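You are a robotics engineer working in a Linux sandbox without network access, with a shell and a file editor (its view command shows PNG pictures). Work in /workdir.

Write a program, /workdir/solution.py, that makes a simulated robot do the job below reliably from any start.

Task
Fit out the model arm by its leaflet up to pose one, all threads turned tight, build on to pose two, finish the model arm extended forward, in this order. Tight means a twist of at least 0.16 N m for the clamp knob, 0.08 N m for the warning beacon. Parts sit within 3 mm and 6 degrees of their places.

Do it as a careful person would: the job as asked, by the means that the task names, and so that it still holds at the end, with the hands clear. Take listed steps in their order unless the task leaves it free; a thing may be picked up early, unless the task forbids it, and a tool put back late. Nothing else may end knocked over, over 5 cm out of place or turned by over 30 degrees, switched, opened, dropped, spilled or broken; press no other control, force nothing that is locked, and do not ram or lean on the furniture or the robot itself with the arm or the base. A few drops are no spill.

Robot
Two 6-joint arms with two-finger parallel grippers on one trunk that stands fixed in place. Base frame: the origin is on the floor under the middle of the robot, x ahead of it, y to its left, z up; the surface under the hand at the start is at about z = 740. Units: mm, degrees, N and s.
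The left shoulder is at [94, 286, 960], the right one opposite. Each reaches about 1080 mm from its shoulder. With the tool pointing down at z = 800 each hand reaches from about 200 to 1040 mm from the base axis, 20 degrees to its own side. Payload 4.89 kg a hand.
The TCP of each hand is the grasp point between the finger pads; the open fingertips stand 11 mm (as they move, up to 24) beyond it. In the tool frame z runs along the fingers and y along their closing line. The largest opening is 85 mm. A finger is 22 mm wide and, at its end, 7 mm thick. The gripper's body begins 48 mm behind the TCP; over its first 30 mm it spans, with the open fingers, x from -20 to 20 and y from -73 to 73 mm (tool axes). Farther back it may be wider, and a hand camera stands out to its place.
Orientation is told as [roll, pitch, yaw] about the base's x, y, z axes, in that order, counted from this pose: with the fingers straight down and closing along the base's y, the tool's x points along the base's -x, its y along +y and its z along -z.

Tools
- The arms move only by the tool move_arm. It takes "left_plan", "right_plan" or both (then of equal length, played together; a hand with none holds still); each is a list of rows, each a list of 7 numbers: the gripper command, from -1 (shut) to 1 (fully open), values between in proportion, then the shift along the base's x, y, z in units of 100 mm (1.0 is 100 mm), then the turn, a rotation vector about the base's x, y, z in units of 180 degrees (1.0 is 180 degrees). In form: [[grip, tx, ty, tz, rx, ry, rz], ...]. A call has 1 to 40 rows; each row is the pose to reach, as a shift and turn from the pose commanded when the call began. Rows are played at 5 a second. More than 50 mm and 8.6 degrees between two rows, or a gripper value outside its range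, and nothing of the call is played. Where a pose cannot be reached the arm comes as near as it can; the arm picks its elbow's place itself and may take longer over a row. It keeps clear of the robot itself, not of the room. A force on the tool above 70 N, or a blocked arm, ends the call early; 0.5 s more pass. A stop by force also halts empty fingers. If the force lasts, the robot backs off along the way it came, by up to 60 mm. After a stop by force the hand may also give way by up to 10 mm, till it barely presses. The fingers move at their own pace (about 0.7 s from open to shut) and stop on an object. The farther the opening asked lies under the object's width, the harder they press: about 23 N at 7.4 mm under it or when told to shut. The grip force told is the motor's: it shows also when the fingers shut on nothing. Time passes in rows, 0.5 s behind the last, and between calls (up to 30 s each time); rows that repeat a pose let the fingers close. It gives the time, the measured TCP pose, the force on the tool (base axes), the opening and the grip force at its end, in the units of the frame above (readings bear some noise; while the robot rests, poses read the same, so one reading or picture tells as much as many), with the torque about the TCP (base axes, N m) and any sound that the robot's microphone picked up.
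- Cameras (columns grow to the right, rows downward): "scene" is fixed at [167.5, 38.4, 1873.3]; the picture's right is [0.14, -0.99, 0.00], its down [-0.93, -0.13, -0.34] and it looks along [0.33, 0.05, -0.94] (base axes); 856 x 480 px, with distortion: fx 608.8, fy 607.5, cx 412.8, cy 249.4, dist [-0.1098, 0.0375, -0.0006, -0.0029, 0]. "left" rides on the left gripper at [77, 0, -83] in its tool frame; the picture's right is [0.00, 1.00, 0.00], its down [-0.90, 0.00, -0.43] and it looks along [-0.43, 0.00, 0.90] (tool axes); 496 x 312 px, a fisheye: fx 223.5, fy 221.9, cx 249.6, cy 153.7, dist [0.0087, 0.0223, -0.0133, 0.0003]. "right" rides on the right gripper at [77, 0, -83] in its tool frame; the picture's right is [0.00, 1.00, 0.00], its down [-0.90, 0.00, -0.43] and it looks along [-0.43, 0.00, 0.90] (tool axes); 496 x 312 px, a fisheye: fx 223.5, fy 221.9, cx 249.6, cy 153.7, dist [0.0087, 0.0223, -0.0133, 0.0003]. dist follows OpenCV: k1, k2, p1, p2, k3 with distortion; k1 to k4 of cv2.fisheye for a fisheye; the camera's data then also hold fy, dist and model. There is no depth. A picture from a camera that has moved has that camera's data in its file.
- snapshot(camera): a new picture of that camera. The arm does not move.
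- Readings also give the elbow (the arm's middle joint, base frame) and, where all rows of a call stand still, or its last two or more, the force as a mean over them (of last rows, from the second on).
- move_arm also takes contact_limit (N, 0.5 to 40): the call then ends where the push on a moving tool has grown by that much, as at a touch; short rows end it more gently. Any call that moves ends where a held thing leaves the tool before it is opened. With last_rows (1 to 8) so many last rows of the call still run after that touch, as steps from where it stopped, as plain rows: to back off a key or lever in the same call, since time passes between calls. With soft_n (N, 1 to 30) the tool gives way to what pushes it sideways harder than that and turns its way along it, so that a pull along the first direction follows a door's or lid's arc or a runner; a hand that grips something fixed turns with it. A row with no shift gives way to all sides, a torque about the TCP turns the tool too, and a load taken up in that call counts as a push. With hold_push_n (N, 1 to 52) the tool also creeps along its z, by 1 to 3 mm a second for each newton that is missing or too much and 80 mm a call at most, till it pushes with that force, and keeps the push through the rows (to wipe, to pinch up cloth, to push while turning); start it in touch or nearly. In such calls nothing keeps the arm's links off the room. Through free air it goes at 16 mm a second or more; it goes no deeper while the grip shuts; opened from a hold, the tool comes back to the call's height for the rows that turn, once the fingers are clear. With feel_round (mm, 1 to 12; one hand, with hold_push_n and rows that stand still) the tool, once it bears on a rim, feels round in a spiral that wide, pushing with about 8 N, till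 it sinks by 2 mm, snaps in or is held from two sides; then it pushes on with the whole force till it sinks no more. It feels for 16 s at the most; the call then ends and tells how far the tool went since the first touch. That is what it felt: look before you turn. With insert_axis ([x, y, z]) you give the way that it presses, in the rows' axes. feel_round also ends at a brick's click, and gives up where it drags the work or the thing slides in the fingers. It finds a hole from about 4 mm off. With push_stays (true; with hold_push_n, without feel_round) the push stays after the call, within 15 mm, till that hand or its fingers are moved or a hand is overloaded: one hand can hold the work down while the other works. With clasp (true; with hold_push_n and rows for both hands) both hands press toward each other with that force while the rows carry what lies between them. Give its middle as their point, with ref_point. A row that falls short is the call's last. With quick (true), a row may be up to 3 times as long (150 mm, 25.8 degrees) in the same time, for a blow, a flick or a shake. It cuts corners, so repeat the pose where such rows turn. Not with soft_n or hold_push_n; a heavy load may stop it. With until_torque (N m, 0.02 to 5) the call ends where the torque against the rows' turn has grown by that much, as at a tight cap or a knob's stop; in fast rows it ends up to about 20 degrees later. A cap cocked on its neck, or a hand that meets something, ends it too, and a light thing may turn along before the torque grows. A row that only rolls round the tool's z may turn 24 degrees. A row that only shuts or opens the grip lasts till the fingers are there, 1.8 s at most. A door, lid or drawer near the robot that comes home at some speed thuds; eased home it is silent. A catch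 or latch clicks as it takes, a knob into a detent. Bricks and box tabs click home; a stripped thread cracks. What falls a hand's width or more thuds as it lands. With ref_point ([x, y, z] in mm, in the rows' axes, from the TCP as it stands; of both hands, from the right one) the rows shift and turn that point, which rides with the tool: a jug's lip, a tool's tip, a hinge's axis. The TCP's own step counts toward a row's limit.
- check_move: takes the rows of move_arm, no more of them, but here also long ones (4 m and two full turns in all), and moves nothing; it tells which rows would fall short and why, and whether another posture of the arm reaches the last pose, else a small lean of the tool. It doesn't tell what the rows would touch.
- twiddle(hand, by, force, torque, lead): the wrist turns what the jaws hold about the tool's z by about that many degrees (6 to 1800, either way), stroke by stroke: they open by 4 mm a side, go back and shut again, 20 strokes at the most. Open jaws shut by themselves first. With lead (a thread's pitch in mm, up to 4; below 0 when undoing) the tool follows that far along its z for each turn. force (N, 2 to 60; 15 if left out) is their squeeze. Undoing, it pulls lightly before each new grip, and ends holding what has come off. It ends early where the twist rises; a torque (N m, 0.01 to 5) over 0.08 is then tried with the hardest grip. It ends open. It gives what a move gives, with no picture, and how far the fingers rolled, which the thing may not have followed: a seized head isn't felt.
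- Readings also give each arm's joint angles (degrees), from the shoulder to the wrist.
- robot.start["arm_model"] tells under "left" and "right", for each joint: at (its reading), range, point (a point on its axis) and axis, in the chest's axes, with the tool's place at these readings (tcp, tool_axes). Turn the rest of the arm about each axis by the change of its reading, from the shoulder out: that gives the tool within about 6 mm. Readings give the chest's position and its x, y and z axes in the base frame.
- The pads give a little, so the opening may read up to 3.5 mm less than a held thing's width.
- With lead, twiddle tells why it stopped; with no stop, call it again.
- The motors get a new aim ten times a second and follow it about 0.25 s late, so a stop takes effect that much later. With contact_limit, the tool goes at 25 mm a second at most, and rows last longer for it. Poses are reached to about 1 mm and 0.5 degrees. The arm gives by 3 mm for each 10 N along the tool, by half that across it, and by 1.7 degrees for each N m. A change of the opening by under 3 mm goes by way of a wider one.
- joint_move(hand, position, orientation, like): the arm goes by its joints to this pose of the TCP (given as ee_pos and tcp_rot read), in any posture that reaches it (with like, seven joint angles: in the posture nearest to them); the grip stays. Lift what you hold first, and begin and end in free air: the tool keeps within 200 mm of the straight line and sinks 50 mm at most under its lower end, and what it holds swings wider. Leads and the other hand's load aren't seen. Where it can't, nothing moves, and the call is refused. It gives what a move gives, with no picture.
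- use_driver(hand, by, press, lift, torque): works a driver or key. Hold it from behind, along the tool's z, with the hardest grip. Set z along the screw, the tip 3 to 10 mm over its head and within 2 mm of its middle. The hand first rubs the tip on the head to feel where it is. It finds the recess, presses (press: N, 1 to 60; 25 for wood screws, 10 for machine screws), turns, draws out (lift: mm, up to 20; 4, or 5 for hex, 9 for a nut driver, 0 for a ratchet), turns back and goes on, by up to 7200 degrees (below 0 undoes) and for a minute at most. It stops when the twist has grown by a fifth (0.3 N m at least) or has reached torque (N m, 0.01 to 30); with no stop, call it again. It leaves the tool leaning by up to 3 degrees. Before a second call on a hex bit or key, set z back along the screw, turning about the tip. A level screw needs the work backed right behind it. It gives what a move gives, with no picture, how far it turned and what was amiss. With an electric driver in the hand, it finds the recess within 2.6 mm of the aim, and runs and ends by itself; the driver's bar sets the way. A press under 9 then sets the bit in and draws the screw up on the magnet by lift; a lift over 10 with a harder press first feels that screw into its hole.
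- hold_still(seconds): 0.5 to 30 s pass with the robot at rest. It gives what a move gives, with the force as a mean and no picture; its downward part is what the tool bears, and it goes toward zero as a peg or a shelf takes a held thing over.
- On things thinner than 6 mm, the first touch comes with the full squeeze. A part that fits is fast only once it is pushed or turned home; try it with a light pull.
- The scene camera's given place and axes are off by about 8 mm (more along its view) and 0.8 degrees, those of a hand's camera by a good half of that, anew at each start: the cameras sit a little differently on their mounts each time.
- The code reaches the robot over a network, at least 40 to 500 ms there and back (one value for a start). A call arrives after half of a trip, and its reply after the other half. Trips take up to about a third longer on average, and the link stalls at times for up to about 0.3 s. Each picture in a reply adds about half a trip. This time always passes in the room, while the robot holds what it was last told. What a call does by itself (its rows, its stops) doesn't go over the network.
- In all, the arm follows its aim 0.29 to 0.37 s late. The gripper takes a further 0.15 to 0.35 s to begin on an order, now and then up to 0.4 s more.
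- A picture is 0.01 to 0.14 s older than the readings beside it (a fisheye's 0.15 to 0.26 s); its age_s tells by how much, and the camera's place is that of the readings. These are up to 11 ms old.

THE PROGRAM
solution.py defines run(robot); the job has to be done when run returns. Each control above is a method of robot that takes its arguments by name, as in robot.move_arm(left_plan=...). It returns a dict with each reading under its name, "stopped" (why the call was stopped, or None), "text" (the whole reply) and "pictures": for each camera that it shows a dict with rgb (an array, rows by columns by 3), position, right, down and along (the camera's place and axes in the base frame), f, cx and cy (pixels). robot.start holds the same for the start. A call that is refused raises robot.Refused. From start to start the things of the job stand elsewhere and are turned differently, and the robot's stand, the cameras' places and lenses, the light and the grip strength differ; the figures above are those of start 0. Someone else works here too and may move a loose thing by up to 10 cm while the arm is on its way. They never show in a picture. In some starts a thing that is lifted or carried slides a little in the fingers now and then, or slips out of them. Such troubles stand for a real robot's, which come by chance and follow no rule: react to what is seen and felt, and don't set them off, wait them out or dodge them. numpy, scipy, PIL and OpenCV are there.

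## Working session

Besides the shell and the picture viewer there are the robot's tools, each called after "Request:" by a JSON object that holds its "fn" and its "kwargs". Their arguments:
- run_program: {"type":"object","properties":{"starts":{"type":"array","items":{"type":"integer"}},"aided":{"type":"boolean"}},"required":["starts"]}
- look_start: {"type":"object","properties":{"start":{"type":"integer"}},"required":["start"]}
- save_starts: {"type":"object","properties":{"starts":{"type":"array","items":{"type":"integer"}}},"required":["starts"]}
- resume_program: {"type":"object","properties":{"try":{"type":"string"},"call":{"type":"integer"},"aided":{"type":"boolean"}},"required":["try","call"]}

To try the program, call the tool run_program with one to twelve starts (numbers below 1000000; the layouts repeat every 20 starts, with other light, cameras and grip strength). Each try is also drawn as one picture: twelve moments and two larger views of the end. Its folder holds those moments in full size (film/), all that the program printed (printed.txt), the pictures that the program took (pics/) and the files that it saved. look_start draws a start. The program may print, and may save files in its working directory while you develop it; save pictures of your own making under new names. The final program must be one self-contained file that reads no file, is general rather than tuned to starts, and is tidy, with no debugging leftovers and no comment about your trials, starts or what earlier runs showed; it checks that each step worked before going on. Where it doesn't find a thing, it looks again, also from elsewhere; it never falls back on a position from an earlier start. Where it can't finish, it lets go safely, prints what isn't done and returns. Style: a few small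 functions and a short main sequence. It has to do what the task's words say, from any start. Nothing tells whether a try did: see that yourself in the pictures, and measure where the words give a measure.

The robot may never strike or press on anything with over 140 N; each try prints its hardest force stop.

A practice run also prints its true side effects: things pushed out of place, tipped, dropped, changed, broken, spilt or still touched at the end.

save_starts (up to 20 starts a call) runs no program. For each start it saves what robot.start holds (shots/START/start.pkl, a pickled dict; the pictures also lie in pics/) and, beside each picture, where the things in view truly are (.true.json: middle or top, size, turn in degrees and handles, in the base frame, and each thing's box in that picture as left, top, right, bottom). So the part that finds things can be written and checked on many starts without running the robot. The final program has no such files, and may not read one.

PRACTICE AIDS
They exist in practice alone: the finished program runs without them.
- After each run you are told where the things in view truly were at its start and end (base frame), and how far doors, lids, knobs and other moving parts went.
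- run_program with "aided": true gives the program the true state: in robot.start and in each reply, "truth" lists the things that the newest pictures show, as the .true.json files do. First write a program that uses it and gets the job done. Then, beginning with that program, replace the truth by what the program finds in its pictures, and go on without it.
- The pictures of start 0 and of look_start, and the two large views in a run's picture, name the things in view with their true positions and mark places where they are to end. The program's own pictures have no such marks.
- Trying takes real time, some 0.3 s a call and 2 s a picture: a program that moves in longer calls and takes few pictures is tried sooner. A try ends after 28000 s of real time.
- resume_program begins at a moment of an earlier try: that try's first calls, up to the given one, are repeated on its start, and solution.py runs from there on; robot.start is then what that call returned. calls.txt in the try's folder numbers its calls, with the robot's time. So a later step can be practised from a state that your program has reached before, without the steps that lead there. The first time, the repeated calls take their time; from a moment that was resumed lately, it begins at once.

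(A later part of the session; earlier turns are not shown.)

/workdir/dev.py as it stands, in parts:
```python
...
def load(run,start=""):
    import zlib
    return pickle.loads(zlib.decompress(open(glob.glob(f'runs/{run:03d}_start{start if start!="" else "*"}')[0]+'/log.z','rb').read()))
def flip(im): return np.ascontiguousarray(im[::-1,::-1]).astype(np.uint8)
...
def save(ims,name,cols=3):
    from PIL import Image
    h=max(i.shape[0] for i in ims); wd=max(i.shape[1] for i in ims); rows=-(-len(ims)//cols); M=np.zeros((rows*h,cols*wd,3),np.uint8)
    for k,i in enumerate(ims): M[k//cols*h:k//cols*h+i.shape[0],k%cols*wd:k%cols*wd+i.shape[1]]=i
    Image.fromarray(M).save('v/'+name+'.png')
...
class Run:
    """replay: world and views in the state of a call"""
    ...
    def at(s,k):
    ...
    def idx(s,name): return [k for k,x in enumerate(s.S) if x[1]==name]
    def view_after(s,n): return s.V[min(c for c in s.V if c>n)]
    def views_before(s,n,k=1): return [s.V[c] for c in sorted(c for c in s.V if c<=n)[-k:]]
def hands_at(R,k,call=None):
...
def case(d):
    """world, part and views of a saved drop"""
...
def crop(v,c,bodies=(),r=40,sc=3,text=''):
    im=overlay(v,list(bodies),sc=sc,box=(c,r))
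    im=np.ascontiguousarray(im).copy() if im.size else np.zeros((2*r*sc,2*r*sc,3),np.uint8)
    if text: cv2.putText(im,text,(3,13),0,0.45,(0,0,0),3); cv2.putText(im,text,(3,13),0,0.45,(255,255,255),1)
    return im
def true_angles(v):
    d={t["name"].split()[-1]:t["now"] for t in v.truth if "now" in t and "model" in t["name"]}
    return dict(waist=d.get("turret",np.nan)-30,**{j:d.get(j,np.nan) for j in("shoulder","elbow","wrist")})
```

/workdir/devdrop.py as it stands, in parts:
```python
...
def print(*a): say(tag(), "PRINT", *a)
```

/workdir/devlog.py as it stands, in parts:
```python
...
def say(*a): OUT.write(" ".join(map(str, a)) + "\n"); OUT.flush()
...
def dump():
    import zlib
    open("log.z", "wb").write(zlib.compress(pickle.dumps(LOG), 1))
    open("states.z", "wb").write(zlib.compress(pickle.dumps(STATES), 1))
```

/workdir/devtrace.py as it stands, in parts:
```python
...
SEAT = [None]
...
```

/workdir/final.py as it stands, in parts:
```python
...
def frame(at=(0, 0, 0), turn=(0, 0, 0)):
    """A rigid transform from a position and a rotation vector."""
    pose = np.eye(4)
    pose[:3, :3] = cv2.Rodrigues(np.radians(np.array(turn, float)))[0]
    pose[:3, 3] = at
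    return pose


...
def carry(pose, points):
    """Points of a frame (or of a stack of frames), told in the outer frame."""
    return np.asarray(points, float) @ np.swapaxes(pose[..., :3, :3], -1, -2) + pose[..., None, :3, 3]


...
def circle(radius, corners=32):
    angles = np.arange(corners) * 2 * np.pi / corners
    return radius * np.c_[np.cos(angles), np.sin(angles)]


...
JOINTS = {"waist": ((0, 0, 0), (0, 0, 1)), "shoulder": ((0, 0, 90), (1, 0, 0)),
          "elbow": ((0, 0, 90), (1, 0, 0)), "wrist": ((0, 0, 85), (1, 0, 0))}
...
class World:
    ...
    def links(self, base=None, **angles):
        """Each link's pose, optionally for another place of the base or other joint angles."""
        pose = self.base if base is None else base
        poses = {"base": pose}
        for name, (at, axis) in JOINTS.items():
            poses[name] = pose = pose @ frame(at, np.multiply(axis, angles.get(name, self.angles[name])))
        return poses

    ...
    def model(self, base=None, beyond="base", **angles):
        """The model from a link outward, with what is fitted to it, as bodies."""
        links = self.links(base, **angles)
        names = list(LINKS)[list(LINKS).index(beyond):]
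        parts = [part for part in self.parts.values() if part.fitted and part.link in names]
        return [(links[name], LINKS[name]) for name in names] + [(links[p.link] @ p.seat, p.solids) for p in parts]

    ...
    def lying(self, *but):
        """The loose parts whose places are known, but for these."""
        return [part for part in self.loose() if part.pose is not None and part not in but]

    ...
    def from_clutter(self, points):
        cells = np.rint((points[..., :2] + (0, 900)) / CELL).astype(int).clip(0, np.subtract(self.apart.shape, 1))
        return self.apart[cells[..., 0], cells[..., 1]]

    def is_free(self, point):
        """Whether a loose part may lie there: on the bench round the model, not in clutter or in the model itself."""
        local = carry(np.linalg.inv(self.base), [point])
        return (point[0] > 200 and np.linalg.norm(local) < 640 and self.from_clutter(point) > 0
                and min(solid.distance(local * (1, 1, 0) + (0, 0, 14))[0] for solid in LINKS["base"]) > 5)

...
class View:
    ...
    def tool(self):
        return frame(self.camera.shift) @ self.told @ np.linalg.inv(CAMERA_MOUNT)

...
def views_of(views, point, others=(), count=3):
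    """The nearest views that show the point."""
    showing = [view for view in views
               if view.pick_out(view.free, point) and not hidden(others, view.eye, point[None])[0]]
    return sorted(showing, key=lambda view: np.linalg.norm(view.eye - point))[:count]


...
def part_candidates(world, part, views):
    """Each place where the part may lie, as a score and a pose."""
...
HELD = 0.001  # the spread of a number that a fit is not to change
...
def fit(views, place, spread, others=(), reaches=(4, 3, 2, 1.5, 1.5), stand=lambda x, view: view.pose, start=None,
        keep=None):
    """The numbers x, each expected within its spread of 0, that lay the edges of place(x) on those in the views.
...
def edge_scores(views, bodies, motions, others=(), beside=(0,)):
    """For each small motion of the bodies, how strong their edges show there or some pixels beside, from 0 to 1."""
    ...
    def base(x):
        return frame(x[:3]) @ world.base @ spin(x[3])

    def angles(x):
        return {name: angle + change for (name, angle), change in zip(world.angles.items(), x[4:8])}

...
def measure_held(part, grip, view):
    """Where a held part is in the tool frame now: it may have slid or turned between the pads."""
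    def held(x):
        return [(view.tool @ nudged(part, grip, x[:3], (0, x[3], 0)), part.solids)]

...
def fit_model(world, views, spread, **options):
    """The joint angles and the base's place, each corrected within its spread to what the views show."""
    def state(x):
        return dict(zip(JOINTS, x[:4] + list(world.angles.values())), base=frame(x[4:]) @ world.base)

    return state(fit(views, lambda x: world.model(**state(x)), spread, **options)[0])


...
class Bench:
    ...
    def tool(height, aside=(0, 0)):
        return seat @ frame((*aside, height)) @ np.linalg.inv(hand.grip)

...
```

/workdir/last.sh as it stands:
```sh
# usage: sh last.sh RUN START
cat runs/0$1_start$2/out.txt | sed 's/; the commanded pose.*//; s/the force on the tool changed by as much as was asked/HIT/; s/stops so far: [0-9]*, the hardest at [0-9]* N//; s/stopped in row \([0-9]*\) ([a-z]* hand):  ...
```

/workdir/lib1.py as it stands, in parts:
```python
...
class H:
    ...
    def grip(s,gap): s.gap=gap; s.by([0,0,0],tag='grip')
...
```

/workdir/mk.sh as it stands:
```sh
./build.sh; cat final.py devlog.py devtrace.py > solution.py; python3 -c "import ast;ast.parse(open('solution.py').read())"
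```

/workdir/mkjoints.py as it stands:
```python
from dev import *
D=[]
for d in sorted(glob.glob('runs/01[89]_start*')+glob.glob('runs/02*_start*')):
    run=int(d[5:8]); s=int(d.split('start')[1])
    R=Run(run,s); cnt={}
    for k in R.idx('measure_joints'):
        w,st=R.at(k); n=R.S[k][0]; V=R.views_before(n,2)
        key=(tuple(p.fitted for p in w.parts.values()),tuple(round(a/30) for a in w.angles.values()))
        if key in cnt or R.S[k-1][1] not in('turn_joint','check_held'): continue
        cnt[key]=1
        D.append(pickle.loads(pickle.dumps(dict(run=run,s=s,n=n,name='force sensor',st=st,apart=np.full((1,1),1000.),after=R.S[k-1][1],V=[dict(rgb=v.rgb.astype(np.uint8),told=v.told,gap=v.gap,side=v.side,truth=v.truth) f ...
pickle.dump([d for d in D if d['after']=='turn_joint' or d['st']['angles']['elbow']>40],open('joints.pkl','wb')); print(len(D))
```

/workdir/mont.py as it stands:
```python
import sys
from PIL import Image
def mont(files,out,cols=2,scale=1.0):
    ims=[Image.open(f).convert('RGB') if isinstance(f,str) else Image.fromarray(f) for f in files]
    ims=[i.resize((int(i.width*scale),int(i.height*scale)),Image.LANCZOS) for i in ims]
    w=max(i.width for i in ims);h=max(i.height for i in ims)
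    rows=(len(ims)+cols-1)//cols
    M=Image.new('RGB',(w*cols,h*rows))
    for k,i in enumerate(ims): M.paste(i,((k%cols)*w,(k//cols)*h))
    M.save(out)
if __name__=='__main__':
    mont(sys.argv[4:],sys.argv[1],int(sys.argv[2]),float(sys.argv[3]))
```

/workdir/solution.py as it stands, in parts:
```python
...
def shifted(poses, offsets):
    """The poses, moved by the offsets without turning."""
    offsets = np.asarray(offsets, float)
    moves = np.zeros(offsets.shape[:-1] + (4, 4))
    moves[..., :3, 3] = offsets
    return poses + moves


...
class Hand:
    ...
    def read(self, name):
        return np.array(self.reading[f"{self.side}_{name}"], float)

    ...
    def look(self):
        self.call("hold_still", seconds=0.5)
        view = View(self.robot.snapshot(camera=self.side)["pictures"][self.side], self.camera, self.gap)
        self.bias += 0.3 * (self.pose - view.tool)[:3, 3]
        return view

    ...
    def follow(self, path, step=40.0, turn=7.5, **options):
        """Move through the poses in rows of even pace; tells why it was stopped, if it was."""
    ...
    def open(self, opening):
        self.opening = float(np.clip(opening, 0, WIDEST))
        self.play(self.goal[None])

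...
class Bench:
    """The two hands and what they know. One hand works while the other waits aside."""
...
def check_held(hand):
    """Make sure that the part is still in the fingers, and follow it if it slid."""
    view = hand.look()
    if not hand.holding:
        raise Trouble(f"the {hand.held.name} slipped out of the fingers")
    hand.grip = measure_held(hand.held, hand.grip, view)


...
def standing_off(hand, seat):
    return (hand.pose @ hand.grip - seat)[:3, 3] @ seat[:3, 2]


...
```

View /workdir/v/a.png

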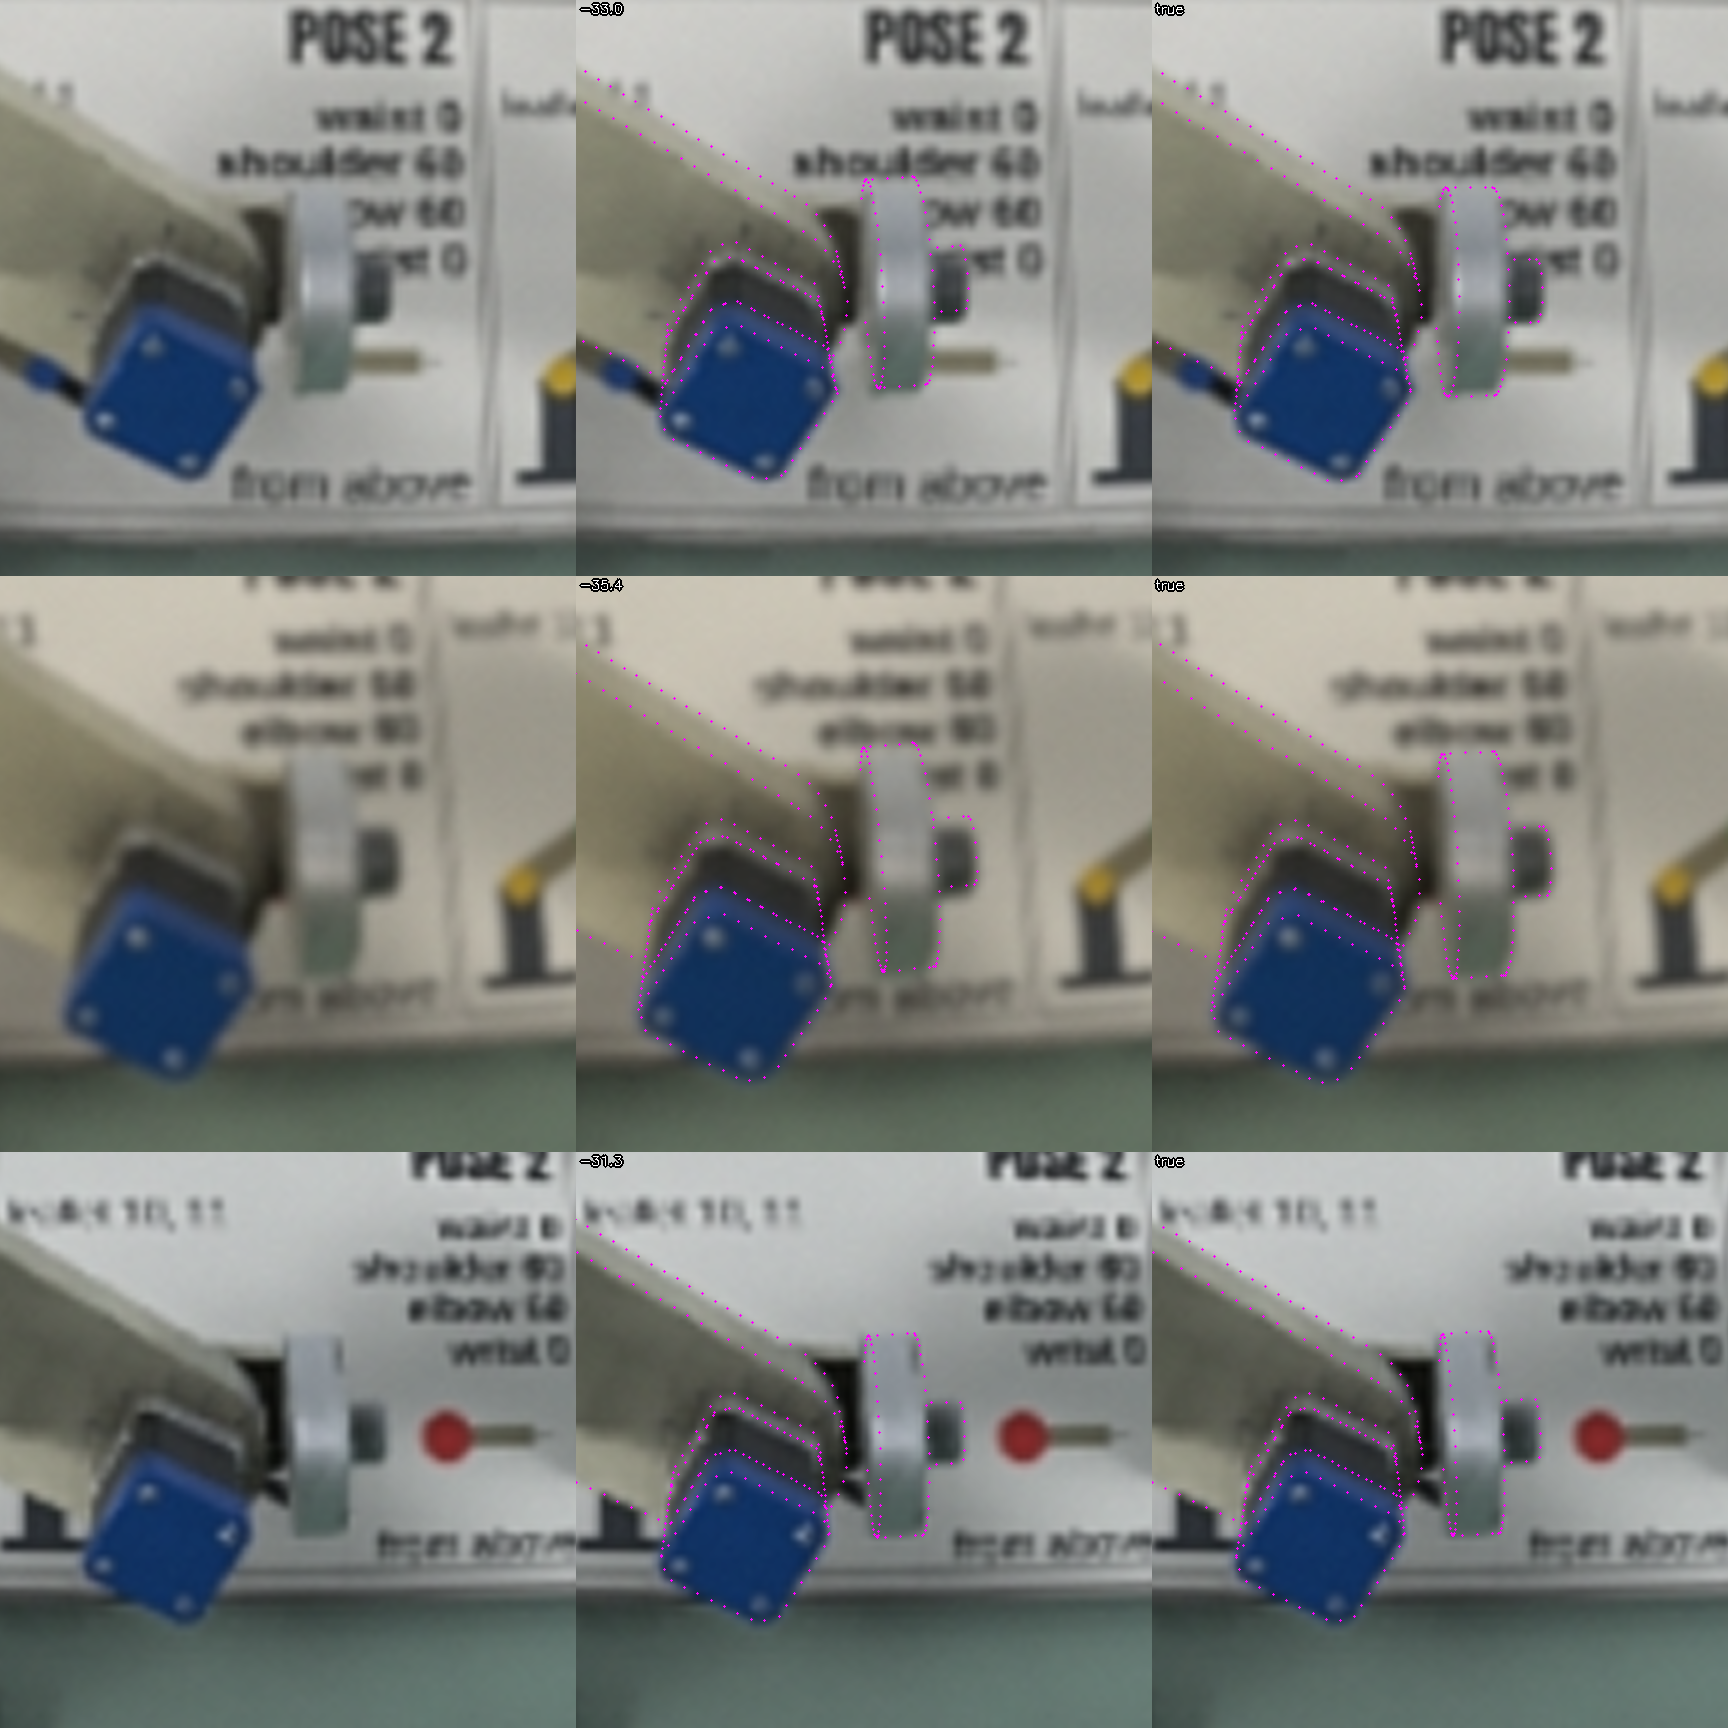

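```bash
cd /workdir && cat > t.py <<'E'
from dev import *
import re
for run,s in ((20,21),(20,36),(20,24),(20,26),(19,15)):
    R=Run(run,s)
    for k in R.idx('check_held'):
        w,H,h=hands_at(R,k)
        if h.held is None or h.held.name!='model hand': continue
        v=R.view_after(R.S[k][0]); t=[t for t in v.truth if t['name']==h.held.name]
        if not t or t[0]['centre'][2]<790: continue
        p=h.held
        if np.linalg.norm(w.seat(p)[:3,3]-t[0]['centre'])>70: continue
        g=measure_held(p,h.grip,v)
        A=true_angles(v); piv=[x for x in R.V[min(R.V)].truth+v.truth if x['name'] in('model arm shoulder','model arm turret')][0]['pivot']
        for u in R.views_before(v.call,8)[::-1]:
            for j,a in true_angles(u).items():
                if np.isnan(A[j]): A[j]=a
        seat=w.links(frame((*piv[:2],740)),**A)['wrist']@p.seat
        tip=lambda S:carry(S,[(0,0,8)])[0]
        sen=[x for x in v.truth if x['name']=='force sensor']
        S=w.parts['force sensor']
        # roll of the peg
        V=[R.V[c] for c in sorted(R.V) if R.S[k-1][0]<c<=v.call]
        pose=w.seat(S)
        for u in V: u.load=[(u.tool@g,p.solids)]
        x,sh=fit(V,lambda x:[(pose@frame(x[:3],(0,0,x[3])),S.solids)],(2,2,2,10),reaches=(3,2,1.5,1.5,1.2,1.2))
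        print(run,s,v.call,'seat err',(tip(w.seat(p))-tip(seat)).round(1),'held err',(carry(v.tool@g,[p.centre])[0]-t[0]['centre']).round(1),'grip err',(carry(v.tool@h.grip,[p.centre])[0]-t[0]['centre']).round(1),'sensor',(carry(pose,[S.centre])[0]-sen[0]['centre']).round(1) if sen else '',sen[0]['yaw'] if sen else '',x.round(1))
E
python3 t.py
```

```text
20 21 936 seat err [-1.5 -0.1  1.5] held err [-1.8 -0.4  0. ] grip err [-1.3 -1.6 -0.1] sensor [-1.5 -0.1  1. ] 0.0 [-0.3 -0.8 -0.8 -1.2]
20 21 993 seat err [-1.7 -0.2  1.4] held err [-0.9  0.8 -0.8] grip err [-0.4  0.4 -0.2] sensor [-1.7 -0.   1.2] 0.0 [-0.2 -0.8 -0.8 -1.3]
20 21 1057 seat err [-1.7 -0.2  1.7] held err [-1.1 -0.1  0.4] grip err [-0.7 -0.5  0.6] sensor [-1.7  0.2  1.8] 0.0 [-0.1 -0.5 -0.7 -1. ]
20 21 1114 seat err [-1.6 -0.2  1.3] held err [-1.1  0.3 -0.7] grip err [-0.6 -0.3 -0.5] sensor [-1.6 -0.4  1.4] 0.0 [-0.3  0.1 -0.4 -1.9]
20 21 1194 seat err [-1.2 -0.2 -0. ] held err [-1.  -0.1 -1.4] grip err [-0.5 -0.5 -1. ] sensor [-1.2  0.5 -0.3] 0.0 [-0.6  0.5 -0.7 -1.1]
20 21 1251 seat err [-1.3 -0.1  1. ] held err [-1.6  0.7 -0.1] grip err [-1.1  0.4  0.3] sensor [-1.7  0.2  0.7] 0.0 [-0.2  0.4 -0.2 -1.2]
20 21 1312 seat err [-1.7 -0.3  1.7] held err [-1.4  0.  -0.2] grip err [-0.8 -0.3  0.3] sensor [-1.7  0.2  1.3] 0.0 [-0.1 -0.8 -0.8 -1.6]
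20 36 853 seat err [1.1 0.9 0.6] held err [0.9 0.5 0.5] grip err [1.1 0.5 0.9] sensor [1.4 1.5 1.1] 103.0 [-0.2  0.4 -0.7 -0.6]
20 24 1297 seat err [-0.1 -1.3  0.3] held err [-0.2  0.1 -0.1] grip err [-0.4 -0.4  0.2] sensor [ 0.2 -0.7  0.3] 0.0 [ 0.5  0.5 -1.1 -2. ]
20 26 902 seat err [ 0.6 -0.1  0.4] held err [1.  0.5 0.5] grip err [1.4 0.5 0.2] sensor [ 0.6 -0.1  0.2] 97.0 [ 0.1  0.3 -0.9  1.7]
19 15 1136 seat err [1.4 0.5 2.4] held err [ 1.4 -0.5 -0.4] grip err [ 1.3 -0.6 -0.3] sensor [1.3 0.7 2.1] 0.0 [ 0.1 -2.1 -0.7 -4.2]
19 15 1194 seat err [1.5 0.4 1.5] held err [ 1.6 -0.2 -0.3] grip err [ 1.6 -0.2 -0.3] sensor [1.5 0.  1.5] 0.0 [-0.1 -1.6 -0.8 -3.3]
```

```bash
cd /workdir && cat exp.py | head -50; sed -n 934,940p runs/020_start21/calls.txt | cut -c1-150
```

```text
def run(robot):
    robot=Logger(robot); w=World(740.0); H=[Hand(robot,s,w) for s in('left','right')]
    def go(h,T):
        st=h.follow(h.arm.sweep(h.pose,T))
        if st or np.linalg.norm((h.pose-T)[:3,3])>3: say(h.side,st,h.pose[:3,3],T[:3,3])
    for h in H:
        go(h,frame((0,0,1120-h.pose[2,3]))@h.pose)
    go(H[1],tool_pose((420,-520,1120)))
    B=[t['pivot'] for c in('scene','left','right') for t in robot.snapshot(camera=c)['truth'] if 'pivot' in t and 'model' in t['name']][0]; B=np.array([B[0],B[1],740])
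    for h in H:
        s=h.arm.sign
        for x,y in((700,370),(700,110),(500,110),(500,370)):
            go(h,tool_pose((x,25+s*y,1120))); h.look()
        for tg,pitch,yaw,d in(((0,s*90+20,10),0,-60*s,230),((0,s*80+20,10),-25,-50*s,240),((0,s*60+20,10),15,10*s,210),((0,20,60),-40,0,230),((0,0,190),-60,-15*s,220)):
            T=tool_pose((0,0,0),0,pitch,yaw); C=T@CAMERA_MOUNT
            T[:3,3]=B+tg-d*unit(C[:3,2]-0.15*C[:3,1])-C[:3,3]
            w.base=frame(B); P=h.arm.sweep(h.pose,T); r=room(np.concatenate([carry(P,gripper_balls(85)[:,:3]),np.tile(gripper_balls(85)[:,3:],(len(P),1,1))],2),w.model(),740).min(); sl=h.arm.slack(h.arm.solve(P)[0]).min()
            if r<8 or sl<0: say('skip',h.side,tg,r,sl); continue
            go(h,T); h.look()
        if h is H[0] and B[0]==670 and B[1]==130:
            T=h.pose
            for d in((0,10,0),(0,.5,0),(0,.5,0),(0,-.5,0),(0,-.5,0),(0,-.5,0),(0,-1,0),(0,1,0),(-10,0,0),(.5,0,0),(.5,0,0),(.5,0,0),(-1,0,0),(0,0,10),(0,0,-.5),(0,0,-.5),(0,0,-.5),(0,0,1),(0,0,0),(0,0,0)):
                h.call('move_arm',left_plan=[[1,*np.divide(d,100),0,0,0]]); T=frame(d)@T; e=(h.pose-T)[:3,3]; h.call('hold_still',seconds=1); say(d,e,(h.pose-T)[:3,3],turn_between(T,h.pose))
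        go(h,tool_pose((420,520*s,1120)))
    dump(); print(robot.time)
934 1879.2 s move_arm
935 1880.5 s hold_still
936 1880.8 s snapshot
937 1883.7 s move_arm
938 1886.4 s move_arm
939 1887.7 s move_arm
940 1890.8 s move_arm
```

```bash
cd /workdir && cat > mkexp.py <<'E'
# usage: python3 mkexp.py RUN START CALL body.py : solution.py that restores the state at that call (a marked one) and runs body(bench)
import sys,base64,zlib,os
os.system('sh mk.sh')
from dev import *
run,s,call=map(int,sys.argv[1:4])
R=Run(run,s); k=max(i for i,x in enumerate(R.S) if x[0]<=call); assert R.S[k][0]==call,[x[:2] for x in R.S[k-1:k+3]]
st=copy.deepcopy(R.S[k][2]); st['apart']=[x[2]['apart'] for x in R.S[:k+1] if 'apart' in x[2]][-1].clip(-100,100).round().astype(np.int8)
start=copy.deepcopy(R.L[0][2]); start['pictures'].pop('scene',None); start.pop('truth',None)
for p in start['pictures'].values(): p['rgb']=np.zeros_like(p['rgb'])
last=dict([o for _,_,o in R.L[:call+1] if 'left_ee_pos' in o][-1]); last.pop('pictures',None)
blob=base64.b64encode(zlib.compress(pickle.dumps((st,start,last)))).decode()
open('solution.py','a').write(f'''
BLOB="{blob}"
def restore(robot):
    import base64,zlib
    st,start,last=pickle.loads(zlib.decompress(base64.b64decode(BLOB)))
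    robot.start=start; b=Bench(robot); w=b.world
    w.base=st['base']; w.angles=st['angles']; w.apart=st['apart'].astype(np.float32)
    for nm,d in st['parts'].items():
        for a,x in d.items(): setattr(w.parts[nm],a,x)
    for h in b.hands:
        d=st['hands'][h.side]; h.reading=last
        for a,x in d['cam'].items(): setattr(h.camera,a,x)
        for a in d:
            if a not in('cam','held'): setattr(h,a,d[a])
        h.held=w.parts[d['held']] if d['held'] else None
    b.hand=b.hands[st['cur']=='right']
    return b
def _run(robot): body(restore(robot))
'''+open(sys.argv[4]).read())
print(R.S[k][:2],len(blob))
E
cat > e1.py <<'E'
def body(b):
    h=b.hand; w=b.world; p=h.held
    check_held(h)
    seat=h.goal@h.grip@frame((0,0,-22)); SEAT[0]=seat
    def tool(height,up=0,x=0): return shifted(seat@frame((0,0,height))@np.linalg.inv(h.grip),(x,0,up))
    h.follow([tool(15,3),tool(11,3)],step=4,contact_limit=4)
    for limit,step in ((1.5,0.3),(2,0.6),(2.5,0.3),(3,0.6),(3.5,0.3),(4.5,0.6)):
        out=[]
        for k in range(3):
            r=h.follow([tool(9.5,3),tool(3.5,3)],step=step,contact_limit=limit)
            out.append((round(standing_off(h,seat),1),h.read('wrist_force')[1]))
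            h.follow([shifted(h.pose,3*seat[:3,2])])
        h.look(); say('TEST',limit,step,[tuple(map(float,o)) for o in out],true_angles())
E
python3 mkexp.py 20 21 934 e1.py
```

```text
(934, 'check_held') 21540
```

Request:
{"fn": "resume_program", "kwargs": {"try": "020_start21", "call": 934, "aided": true}}

```text
start 21: the program ran to its end; ended at 1979 s after 52 calls; force stops 0; side effects: model hand is still touched; picture: runs/021_start21/film.png
truly, at the start (base frame, mm): clamp knob middle [564.0, 433.0, 750.0], turned -67.0 degrees; clamp knob middle [823.0, 289.0, 750.0], turned -83.0 degrees; warning beacon middle [672.0, 350.0, 760.0], turned -97.0 degrees; stop button middle [527.0, 137.0, 752.0], turned -163.0 degrees; red motor middle [773.0, -71.0, 758.0], turned -177.0 degrees; yellow motor middle [630.0, 123.0, 757.0], turned -91.0 degrees; white encoder middle [774.0, -236.0, 747.0], turned 132.0 degrees; green motor middle [619.0, 182.0, 754.0], turned -104.0 degrees; orange encoder middle [674.0, 46.0, 747.0], turned 55.0 degrees; blue motor middle [605.0, -39.0, 750.0], turned -90.0 degrees; force sensor middle [706.0, -163.0, 752.0], turned 161.0 degrees; model hand middle [630.0, -152.0, 763.0], turned -115.0 degrees; model arm wrist middle [788.0, 69.0, 1022.0], turned to -0.0 degrees (shut -100.0, open 100.0); model arm elbow middle [783.0, 72.0, 957.0], turned to 0.0 degrees (shut -30.0, open 135.0); model arm shoulder middle [766.0, 82.0, 871.0], turned to 0.0 degrees (shut -30.0, open 90.0); model arm turret middle [759.0, 86.0, 808.0], turned to -0.0 degrees (shut -30.0, open 30.0)
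truly, at the end (base frame, mm): clamp knob middle [724.0, 218.0, 758.0], turned -68.0 degrees; clamp knob middle [724.0, -8.0, 758.0], turned 43.0 degrees; warning beacon middle [795.0, 208.0, 781.0], turned -123.0 degrees; stop button middle [813.0, 8.0, 772.0], turned -103.0 degrees; red motor middle [770.0, 146.0, 786.0], turned -180.0 degrees; yellow motor middle [720.0, 80.0, 830.0], turned -89.0 degrees; white encoder middle [694.0, 80.0, 830.0], turned 90.0 degrees; green motor middle [739.0, 1.0, 873.0], turned 90.0 degrees; orange encoder middle [713.0, 1.0, 873.0], turned -90.0 degrees; blue motor middle [764.0, -70.0, 827.0], turned -90.0 degrees; force sensor middle [785.0, -112.0, 824.0], turned 0.0 degrees; model hand middle [784.0, -150.0, 835.0], turned 1.0 degrees; model arm wrist middle [791.0, -87.0, 825.0], turned to -29.3 degrees (shut -100.0, open 100.0); model arm elbow middle [785.0, -30.0, 853.0], turned to 62.2 degrees (shut -30.0, open 135.0); pose card middle [940.0, -157.0, 873.0], turned -92.0 degrees; model arm shoulder middle [765.0, 44.0, 850.0], turned to 61.2 degrees (shut -30.0, open 90.0)
truly, parts that move: model arm wrist turns from -100 (shut) to 100 (open) degrees: -0 at the start, -30.4 to 0.3 on the way, -29.3 at the end; model arm elbow turns from -30 (shut) to 135 (open) degrees: 0 at the start, 0 to 62.2 on the way, 62.2 at the end; model arm shoulder turns from -30 (shut) to 90 (open) degrees: 0 at the start, 0 to 61.2 on the way, 61.2 at the end; model arm turret turns from -30 (shut) to 30 (open) degrees: -0 at the start, -0 to 30 on the way, 30 at the end
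```

```bash
cd /workdir; grep TEST runs/021_start21/out.txt
```

```text
TEST 1.5 0.3 [(10.2, -0.4), (10.2, -0.8), (10.0, 0.5)] [  nan  60.4  60.8 -30.2]
TEST 2 0.6 [(10.0, -1.0), (10.2, -0.2), (9.9, -0.6)] [  nan  60.5  61.  -30.1]
TEST 2.5 0.3 [(9.6, -0.3), (9.7, -0.4), (9.6, -0.6)] [  nan  60.6  61.2 -29.9]
TEST 3 0.6 [(9.5, -1.2), (9.6, -0.8), (9.3, -1.4)] [  nan  60.8  61.4 -29.8]
TEST 3.5 0.3 [(9.7, -0.9), (9.1, -1.1), (9.3, -0.4)] [  nan  61.   61.8 -29.5]
TEST 4.5 0.6 [(8.9, -0.3), (9.0, -0.4), (8.8, -0.7)] [  nan  61.2  62.2 -29.3]
```

```bash
cd /workdir && python3 - <<'E'
s=open('mkjoints.py').read()
s=s.replace("if key in cnt or R.S[k-1][1] not in('turn_joint','check_held'): continue","if key in cnt or R.S[k-1][1] not in('turn_joint','check_held') or run==21: continue").replace("    R=Run(run,s); cnt={}","    if run==21: continue\n    R=Run(run,s); cnt={}")
open('mkjoints.py','w').write(s)
E
python3 mkjoints.py; cat > t.py <<'E'
from dev import *
import sys
D=[d for d in pickle.load(open('joints.pkl','rb')) if d['st']['angles']['wrist']<-15 and d['st']['angles']['elbow']>40]
out=[]
for d in D:
    w,_,V=case(d); T=true_angles(V[1])
    for j,a in true_angles(V[0]).items():
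        if np.isnan(T[j]): T[j]=a
    S=w.parts['force sensor']; Hd=w.parts['model hand']
    t=[t for t in V[1].truth+V[0].truth if t['name']=='force sensor']
    if S.fitted and (not t or t[0]['centre'][2]<790): continue
    t=[t for t in V[1].truth+V[0].truth if t['name']=='model hand']
    if Hd.fitted: continue
    changes = np.arange(-34, 34.1, 0.5)
    for joint in JOINTS:
        poses = np.array([w.links(**{joint: w.angles[joint] + change})[joint] for change in changes])
        motions = poses @ np.linalg.inv(w.links()[joint])
        scores = edge_scores(V, w.model(beyond=joint), motions, w.model())
        w.angles[joint] += changes[np.argmax(scores - 0.006 * np.minimum(abs(changes), 15))]
    e0=w.angles['wrist']-T['wrist']
    st=fit_model(w,V,(3,3,3,3,1,1,1)); w.angles={j:st[j] for j in JOINTS}
    out.append((d,dict(w.angles),T,S.fitted,e0))
pickle.dump(out,open('wr2.pkl','wb')); print(len(out))
E
python3 t.py
```

```text
436
54
```

```bash
cd /workdir && cat > t.py <<'E'
from dev import *
O=pickle.load(open('wr2.pkl','rb'))
def old(w,V):
    return fit_model(w,V[-1:],(HELD,HELD,HELD,5,1,1,1))['wrist']
def scan(w,V,reaches=(1.5,1.2,1.2),beside=(0,),both=False):
    st=fit_model(w,V[-1:],(HELD,HELD,HELD,HELD,1,1,1)); base=w.base; w.base=st['base']
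    ch=np.arange(-7,7.1,0.25)
    poses=np.array([w.links(wrist=w.angles['wrist']+c)['wrist'] for c in ch])
    sc=edge_scores(V if both else V[-1:],w.model(beyond='wrist'),poses@np.linalg.inv(w.links()['wrist']),w.model(),beside)
    w.angles['wrist']+=ch[sc.argmax()]
    r=fit_model(w,V[-1:],(HELD,HELD,HELD,5,1,1,1),reaches=reaches)['wrist'] if reaches else w.angles['wrist']
    w.base=base
    return r
M={'old':old,'scan':scan,'scan0':lambda w,V:scan(w,V,()),'scan2':lambda w,V:scan(w,V,(2,1.5,1.5)),'small':lambda w,V:fit_model(w,V[-1:],(HELD,HELD,HELD,5,1,1,1),reaches=(2,1.5,1.5,1.2))['wrist']}
E={k:[] for k in ['search','both',*M]}; F=[]
for d,A,T,f,e0 in O:
    F.append(f); E['search'].append(e0); E['both'].append(A['wrist']-T['wrist'])
    for k,m in M.items():
        w,_,V=case(d); w.angles=dict(A); E[k].append(m(w,V)-T['wrist'])
F=np.array(F)
for k,e in E.items():
    e=np.array(e); print(k,'bare %.2f+-%.2f'%(e[~F].mean(),e[~F].std()),np.sort(e[~F])[[0,1,2,3,-3,-2,-1]],'sensor %.2f+-%.2f'%(e[F].mean(),e[F].std()),np.sort(e[F])[[0,1,-2,-1]])
E
python3 t.py
```

```text
search bare -1.41+-1.39 [-4.58 -4.17 -3.19 -2.95  0.49  1.08  1.62] sensor -1.21+-0.70 [-3.15 -2.31 -0.12  0.18]
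both bare -1.18+-1.35 [-5.09 -3.42 -3.17 -2.99 -0.02  1.08  1.51] sensor -0.83+-0.61 [-2.32 -2.09  0.01  0.18]
old bare -0.14+-0.90 [-2.91 -2.28 -1.19 -0.98  0.89  1.13  1.64] sensor -0.18+-0.38 [-0.93 -0.77  0.39  0.49]
scan bare 0.03+-0.96 [-2.95 -2.36 -1.13 -0.91  1.09  1.29  1.56] sensor -0.11+-0.40 [-0.94 -0.75  0.47  0.59]
scan0 bare -0.10+-1.16 [-2.24 -1.92 -1.68 -1.47  1.6   1.91  2.08] sensor -0.18+-0.35 [-0.96 -0.87  0.33  0.39]
scan2 bare -0.01+-0.86 [-2.42 -2.2  -1.1  -0.96  0.99  1.25  1.56] sensor -0.15+-0.36 [-0.93 -0.74  0.37  0.51]
small bare -0.38+-1.35 [-4.57 -3.21 -3.15 -2.38  0.88  1.22  1.67] sensor -0.17+-0.42 [-0.97 -0.81  0.42  0.58]
```

```bash
cd /workdir && sh last.sh 20 24 | awk '/DROP white/{f=1} f' | cut -c1-140 | head -40; echo; sh last.sh 20 39 | awk '/DROP white/{f=1} f' | cut -c1-140 | head -48
```

```text
 400 780 DROP white encoder at [730 -220 803]
 402 782 PRINT Trying again: rehearsed drop.
 408 789 joints [0 0.2 -0.4 0.2] true [0 0 -0 -0]
 408 789 seated white encoder None err [-23.4 171.6 74.1] y26 t90
 435 823 spot_parts whi:722,-202,t90 gre:663,-36,t90 ora:813,-303,t0 blu:568,-84,t90 for:614,-227,t0 mod:573,-37,t0
 442 844 REST white encoder own 90 true 90 [718.0, -193.0, 756.0] 26.0
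 442 844 loose True yaw -154 err [-0.2 -1.9 0.2] y26 t90
 445 850 shows_bore False z [0.44 -0.9 -0.02]
 450 858 loose True yaw -154 err [-0.3 -2.2 0.6] y26 t90
 452 861 take == white encoder right [-0 -10 -63] gap 31.4
 462 874 seat 2 d [0.2 -0 0.2] 0.3
 465 876 held [0 -11 -0] d [0.1 -0.1 0.3] 0.1 err [0.2 -1 -0.1] y90 t90 
 467 882 r 6.5 rel [-0.2 0.2 5.1] F [-3.5 -0.9 0] gap 31.4 
 468 883 r 8 rel [-0.1 0.1 5] F [-2.6 0.1 -0.8] gap 31.4 r4 HIT
 469 885 r 13 rel [-0.1 0 5] F [-2.2 0.2 0.8] gap 31.4 r7 HIT
 470 888 r 22 rel [-0.1 -0.1 4.8] F [-3.5 0.9 0.5] gap 31.4 r10 HIT
 472 892 r 8 rel [0.6 -0.7 9.7] F [0.8 -0.3 0.9] gap 31.4 
 473 893 PRINT Trying again: the white encoder does not click home.
 476 898 held [-0 -12 -90] d [-0.1 -0 0.1] 0.1 err [0 -2.3 0.3] y0 t91 
 478 904 r 3 rel [-73.8 101.3 190.9] F [0.5 0.4 0] gap 31.4 r9 HIT
 486 915 joints [0.1 -0 0.1 -0.6] true [0 0 -0 0]
 493 929 REST white encoder own 90 true 90 [511.0, 87.0, 756.0] 0.0
 493 929 loose True yaw -180 err [-0 -1.2 0.2] y0 t90
 496 932 shows_bore False z [0.01 -1 -0.01]
 501 941 loose True yaw -180 err [0 -1.3 0.4] y0 t90
 503 944 take == white encoder left [0 -10 -90] gap 31.7
 513 958 seat 2 d [0.1 0.4 0.3] 0.0
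 516 960 held [-0 -11 0] d [-1 -0.1 -1.3] 0.3 err [1.7 -1.7 -0.3] y90 t91 
 518 966 l 6.5 rel [-0.2 0.1 4.5] F [-2.6 -1.5 -1] gap 31.7 
 519 968 l 8 rel [-0.2 0.2 4.3] F [-1.3 -1.2 0.1] gap 31.7 r5 HIT
 520 969 l 13 rel [-0.3 0.1 4.2] F [-1.5 0.4 -1] gap 31.7 r6 HIT
 521 972 l 22 rel [-0.2 -0.1 3.9] F [-2.9 0.1 -0.4] gap 31.7 r9 HIT
 523 976 l 8 rel [0.4 -0.5 8.5] F [0.2 0.3 0.5] gap 31.7 
 524 977 PRINT Trying again: the white encoder does not click home.
 527 980 held [-0 -12 45] d [-0 -0 -0] -0.0 err [0.9 -0.5 -0.5] y135 t91 
 537 997 joints [0.1 0.1 0.1 -0.6] true [0 0 -0 0]
 543 1006 REST white encoder own 90 true 90 [506.0, 73.0, 756.0] 135.0
 543 1006 loose True yaw -45 err [-0.2 -1.6 0.1] y135 t90
 546 1012 shows_bore False z [0.7 0.71 -0]
 551 1020 loose True yaw -45 err [-0.2 -1.5 0.7] y135 t90

 350 817 DROP white encoder at [532 51 814]
 352 821 PRINT Trying again: rehearsed drop.
 358 829 joints [-0.1 -1.7 0.6 0.4] true [-0.3 -0 -0 -0]
 358 829 seated white encoder None err [48.2 20 74.3] y-62 t90
 385 872 spot_parts whi:542,1,t90 gre:554,-25,t90 ora:649,-120,t0 blu:573,-134,t90 for:411,-110,t0 mod:551,-341,t0
 389 893 loose True yaw -93 err [0.7 -1 0.3] y-93 t90
 394 905 loose True yaw -92 err [1.3 -0.7 -0.3] y-93 t90
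 396 910 take == green motor left [0 -0 88] gap 52.0
 398 914 DROP green motor at [489 29 824]
 400 917 PRINT Trying again: rehearsed drop.
 406 926 joints [-0.2 -0.2 0 0.4] true [-0.3 -0 -0 -0]
 406 926 seated green motor None err [158.5 -3.7 166.3] y-135 t90
 412 937 REST white encoder own 90 true 90 [547.0, 9.0, 756.0] -62.0
 412 937 loose True yaw 118 err [1 -0.8 0.4] y-62 t90
 415 944 shows_bore False z [0.89 0.46 -0]
 420 954 loose True yaw -62 err [1.2 -0.9 0.7] y-62 t90
 422 958 take == white encoder left [0 -9 28] gap 31.7
 432 973 seat 2 d [-0.2 0.1 -0.3] 0.1
 435 976 held [-0 -10 -0] d [-0.5 -0.1 -0.3] -0.0 err [0.6 -0.8 1] y-89 t91 
 437 983 l 6.5 rel [0.3 -0.3 4.2] F [-1.6 -0.6 0.4] gap 31.7 
 438 985 l 8 rel [0.3 -0.3 4.2] F [-1.6 1.3 0.8] gap 31.7 r5 HIT
 439 987 l 13 rel [0.3 -0.3 4.1] F [-0.1 -1.7 0.3] gap 31.7 r6 HIT
 440 990 l 22 rel [0.2 -0.4 3.9] F [-2.4 0.1 2] gap 31.7 r9 HIT
 442 994 l 8 rel [-0.4 -0.8 7.9] F [-0.1 0.9 -0.1] gap 31.7 
 443 996 PRINT Trying again: the white encoder does not click home.
 446 1001 held [-0 -10 -90] d [-0.1 -0.2 0.1] 0.0 err [0.6 -1.1 0.6] y-179 t91 
 447 1005 l 4 rel [-45.7 -0.3 130.6] F [0.1 0.1 0.9] gap 31.7 r2 HIT
 455 1018 joints [-0 -0.1 0.5 0.4] true [-0.2 -0 -0 -0]
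 461 1030 REST white encoder own 90 true 90 [470.0, 37.0, 784.0] 180.0
 461 1030 loose True yaw -46 err [18.2 -3.1 -27.3] y180 t90
 464 1036 shows_bore False z [0.72 0.7 -0.05]
 467 1044 l 6 F [0.2 0.8 2.1] gap 46.3 r1 HIT
 469 1046 PRINT Trying again: the white encoder was not between the fingers.
 496 1088 spot_parts whi:701,79,t90 gre:490,18,t90 ora:649,-120,t0 blu:571,-134,t90 for:411,-111,t0 mod:548,-340,t0
 503 1116 REST white encoder own 90 true 90 [472.0, 37.0, 784.0] 180.0
 503 1116 loose True yaw -90 err [252.9 58.1 -18.7] y180 t90
 506 1122 shows_bore False z [0.98 0.01 0.17]
 511 1134 loose True yaw -90 err [252.9 60 -18.6] y180 t90
 515 1142 PRINT Trying again: the white encoder was not between the fingers.
 542 1184 spot_parts whi:797,491,t90 gre:490,18,t90 ora:648,-120,t0 blu:572,-134,t90 for:411,-110,t0 mod:552,-341,t0
 549 1207 REST white encoder own 90 true 90 [472.0, 37.0, 784.0] 180.0
 549 1207 loose True yaw 86 err [333.4 470.4 -27] y180 t90
 552 1212 shows_bore False z [0.99 -0.07 0.1]
 552 1212 PRINT Trying again: no grip takes the white encoder.
 558 1222 REST white encoder own 0 true 90 [472.0, 37.0, 784.0] 180.0
 558 1222 loose True yaw 90 err [342 471 -36.4] y180 t90
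 558 1222 shows_bore True z [-0 -0 -1]
 558 1222 PRINT Trying again: no grip takes the white encoder.
```

```bash
cd /workdir && grep -h "shows_bore" runs/020_start*/out.txt | awk '{print $4}' | sort | uniq -c; cat > t.py <<'E'
from dev import *
import re
ims=[]
for s in (24,39,36,26,30,35,38,47,21,22):
    R=Run(20,s); c=0
    for l in open(f'runs/020_start{s}/out.txt'):
        if 'shows_bore' in l and c<4:
            n=int(l.split()[0]); v=R.views_before(n)[0]
            k=[k for k in R.idx('take')+R.idx('measure_loose') if R.S[k][0]>=n]
            if not k: continue
            w,st=R.at(min(k)); ps=[p for p in w.lying() if p.plain and abs(p.pose[2,2])<0.5]
            if not ps: continue
            p=min(ps,key=lambda p:np.linalg.norm(p.place-v.eye)); c+=1
            ims.append(crop(v,p.place,r=30,sc=4,text=f'{s} {n} {p.name[:5]} {l.split()[3]}'))
save(ims,'a',6)
E
python3 t.py
```

```text
     12 False
      5 True
```

View /workdir/v/a.png

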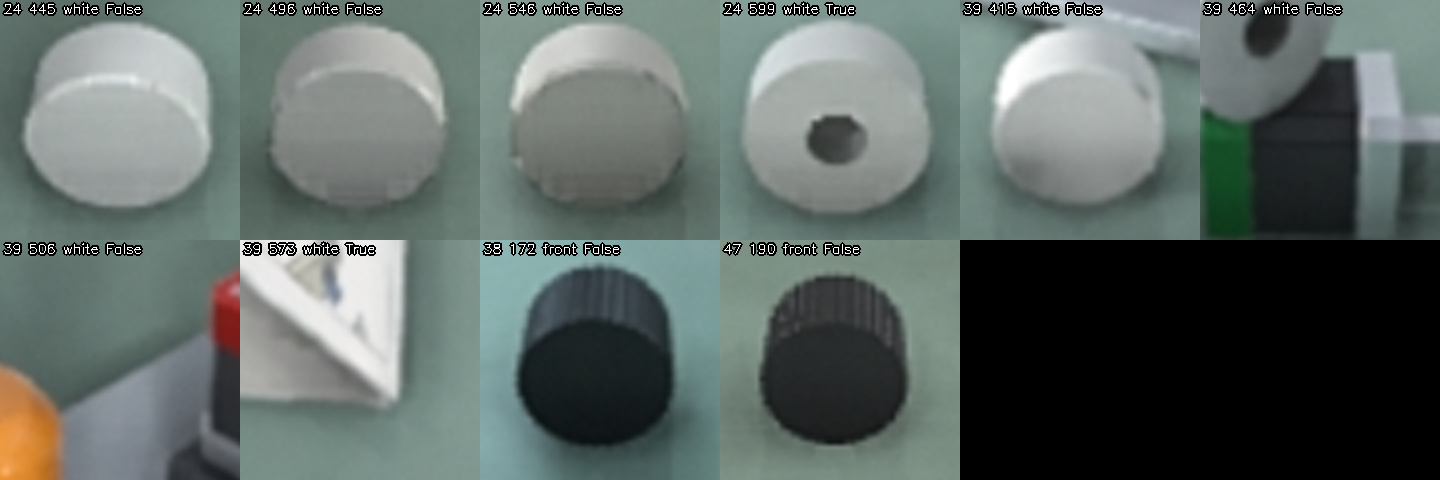

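```bash
cd /workdir && sh last.sh 20 47 | awk '/DROP warning/{f=1} f' | cut -c1-150 | head -9; cat > t.py <<'E'
from dev import *
R=Run(20,47)
n=[int(l.split()[0]) for l in open('runs/020_start47/out.txt') if 'nowhere' in l][0]
k=max(i for i,x in enumerate(R.S) if x[0]<=n); w,st=R.at(k); V=R.views_before(n,16); P=np.array([857,533,754.])
print(w.base[:3,3],w.from_clutter(P),w.is_free(P))
ims=[]
for v in views_of(V,P,count=2): ims.append(flip(cv2.resize(v.rgb,None,fx=1.5,fy=1.5)))
A=cv2.resize((np.clip(w.apart,-50,50)*2.5+128).astype(np.uint8)[::-1,::-1],None,fx=1.3,fy=1.3); A=np.dstack([A]*3).copy()
cv2.circle(A,(int((900-P[1])/4*1.3),int((1400-P[0])/4*1.3)),4,(255,0,0),-1); ims.append(A)
save(ims,'a',3)
p=w.parts['warning beacon']; print([(round(s,2),q[:3,3]) for s,q in part_candidates(w,p,V) if s>0.4])
E
python3 t.py
```

```text
 425 846 DROP warning beacon at [795 105 843]
 427 850 PRINT Trying again: rehearsed drop.
 433 856 joints [-30.3 0.2 -0 0.3] true [-30 0 0 -0]
 433 856 seated warning beacon None err [-13.1 -474.6 26.2] y-128 t94
 460 895 spot_parts war:None yel:684,-23,t90 whi:725,-208,t0 gre:679,-113,t90 ora:796,-258,t0 blu:661,-172,t90 for:551,-211,t0 mod:818,-370,t0
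 487 938 spot_parts war:None yel:687,-23,t90 whi:723,-206,t0 gre:679,-113,t90 ora:796,-257,t0 blu:660,-167,t90 for:551,-211,t0 mod:820,-372,t0
 487 938 PRINT Trying again: the warning beacon is nowhere to be seen.
 514 981 spot_parts war:None yel:687,-22,t90 whi:724,-206,t0 gre:679,-116,t90 ora:796,-257,t0 blu:660,-171,t90 for:551,-211,t0 mod:817,-370,t0
 541 1026 spot_parts war:None yel:686,-24,t90 whi:723,-206,t0 gre:679,-116,t90 ora:796,-256,t0 blu:659,-166,t90 for:551,-211,t0 mod:816,-373,t0
[819.24 -69.69 739.74] -44.0 False
[(np.float64(0.68), array([ 795.74, -257.17,  739.74])), (np.float64(0.66), array([ 791.91, -253.18,  739.74])), (np.float64(0.55), array([ 786.46, -256.81,  739.74])), (np.float64(0.62), array([ 812.71, -267.69,  753.94]))]
```

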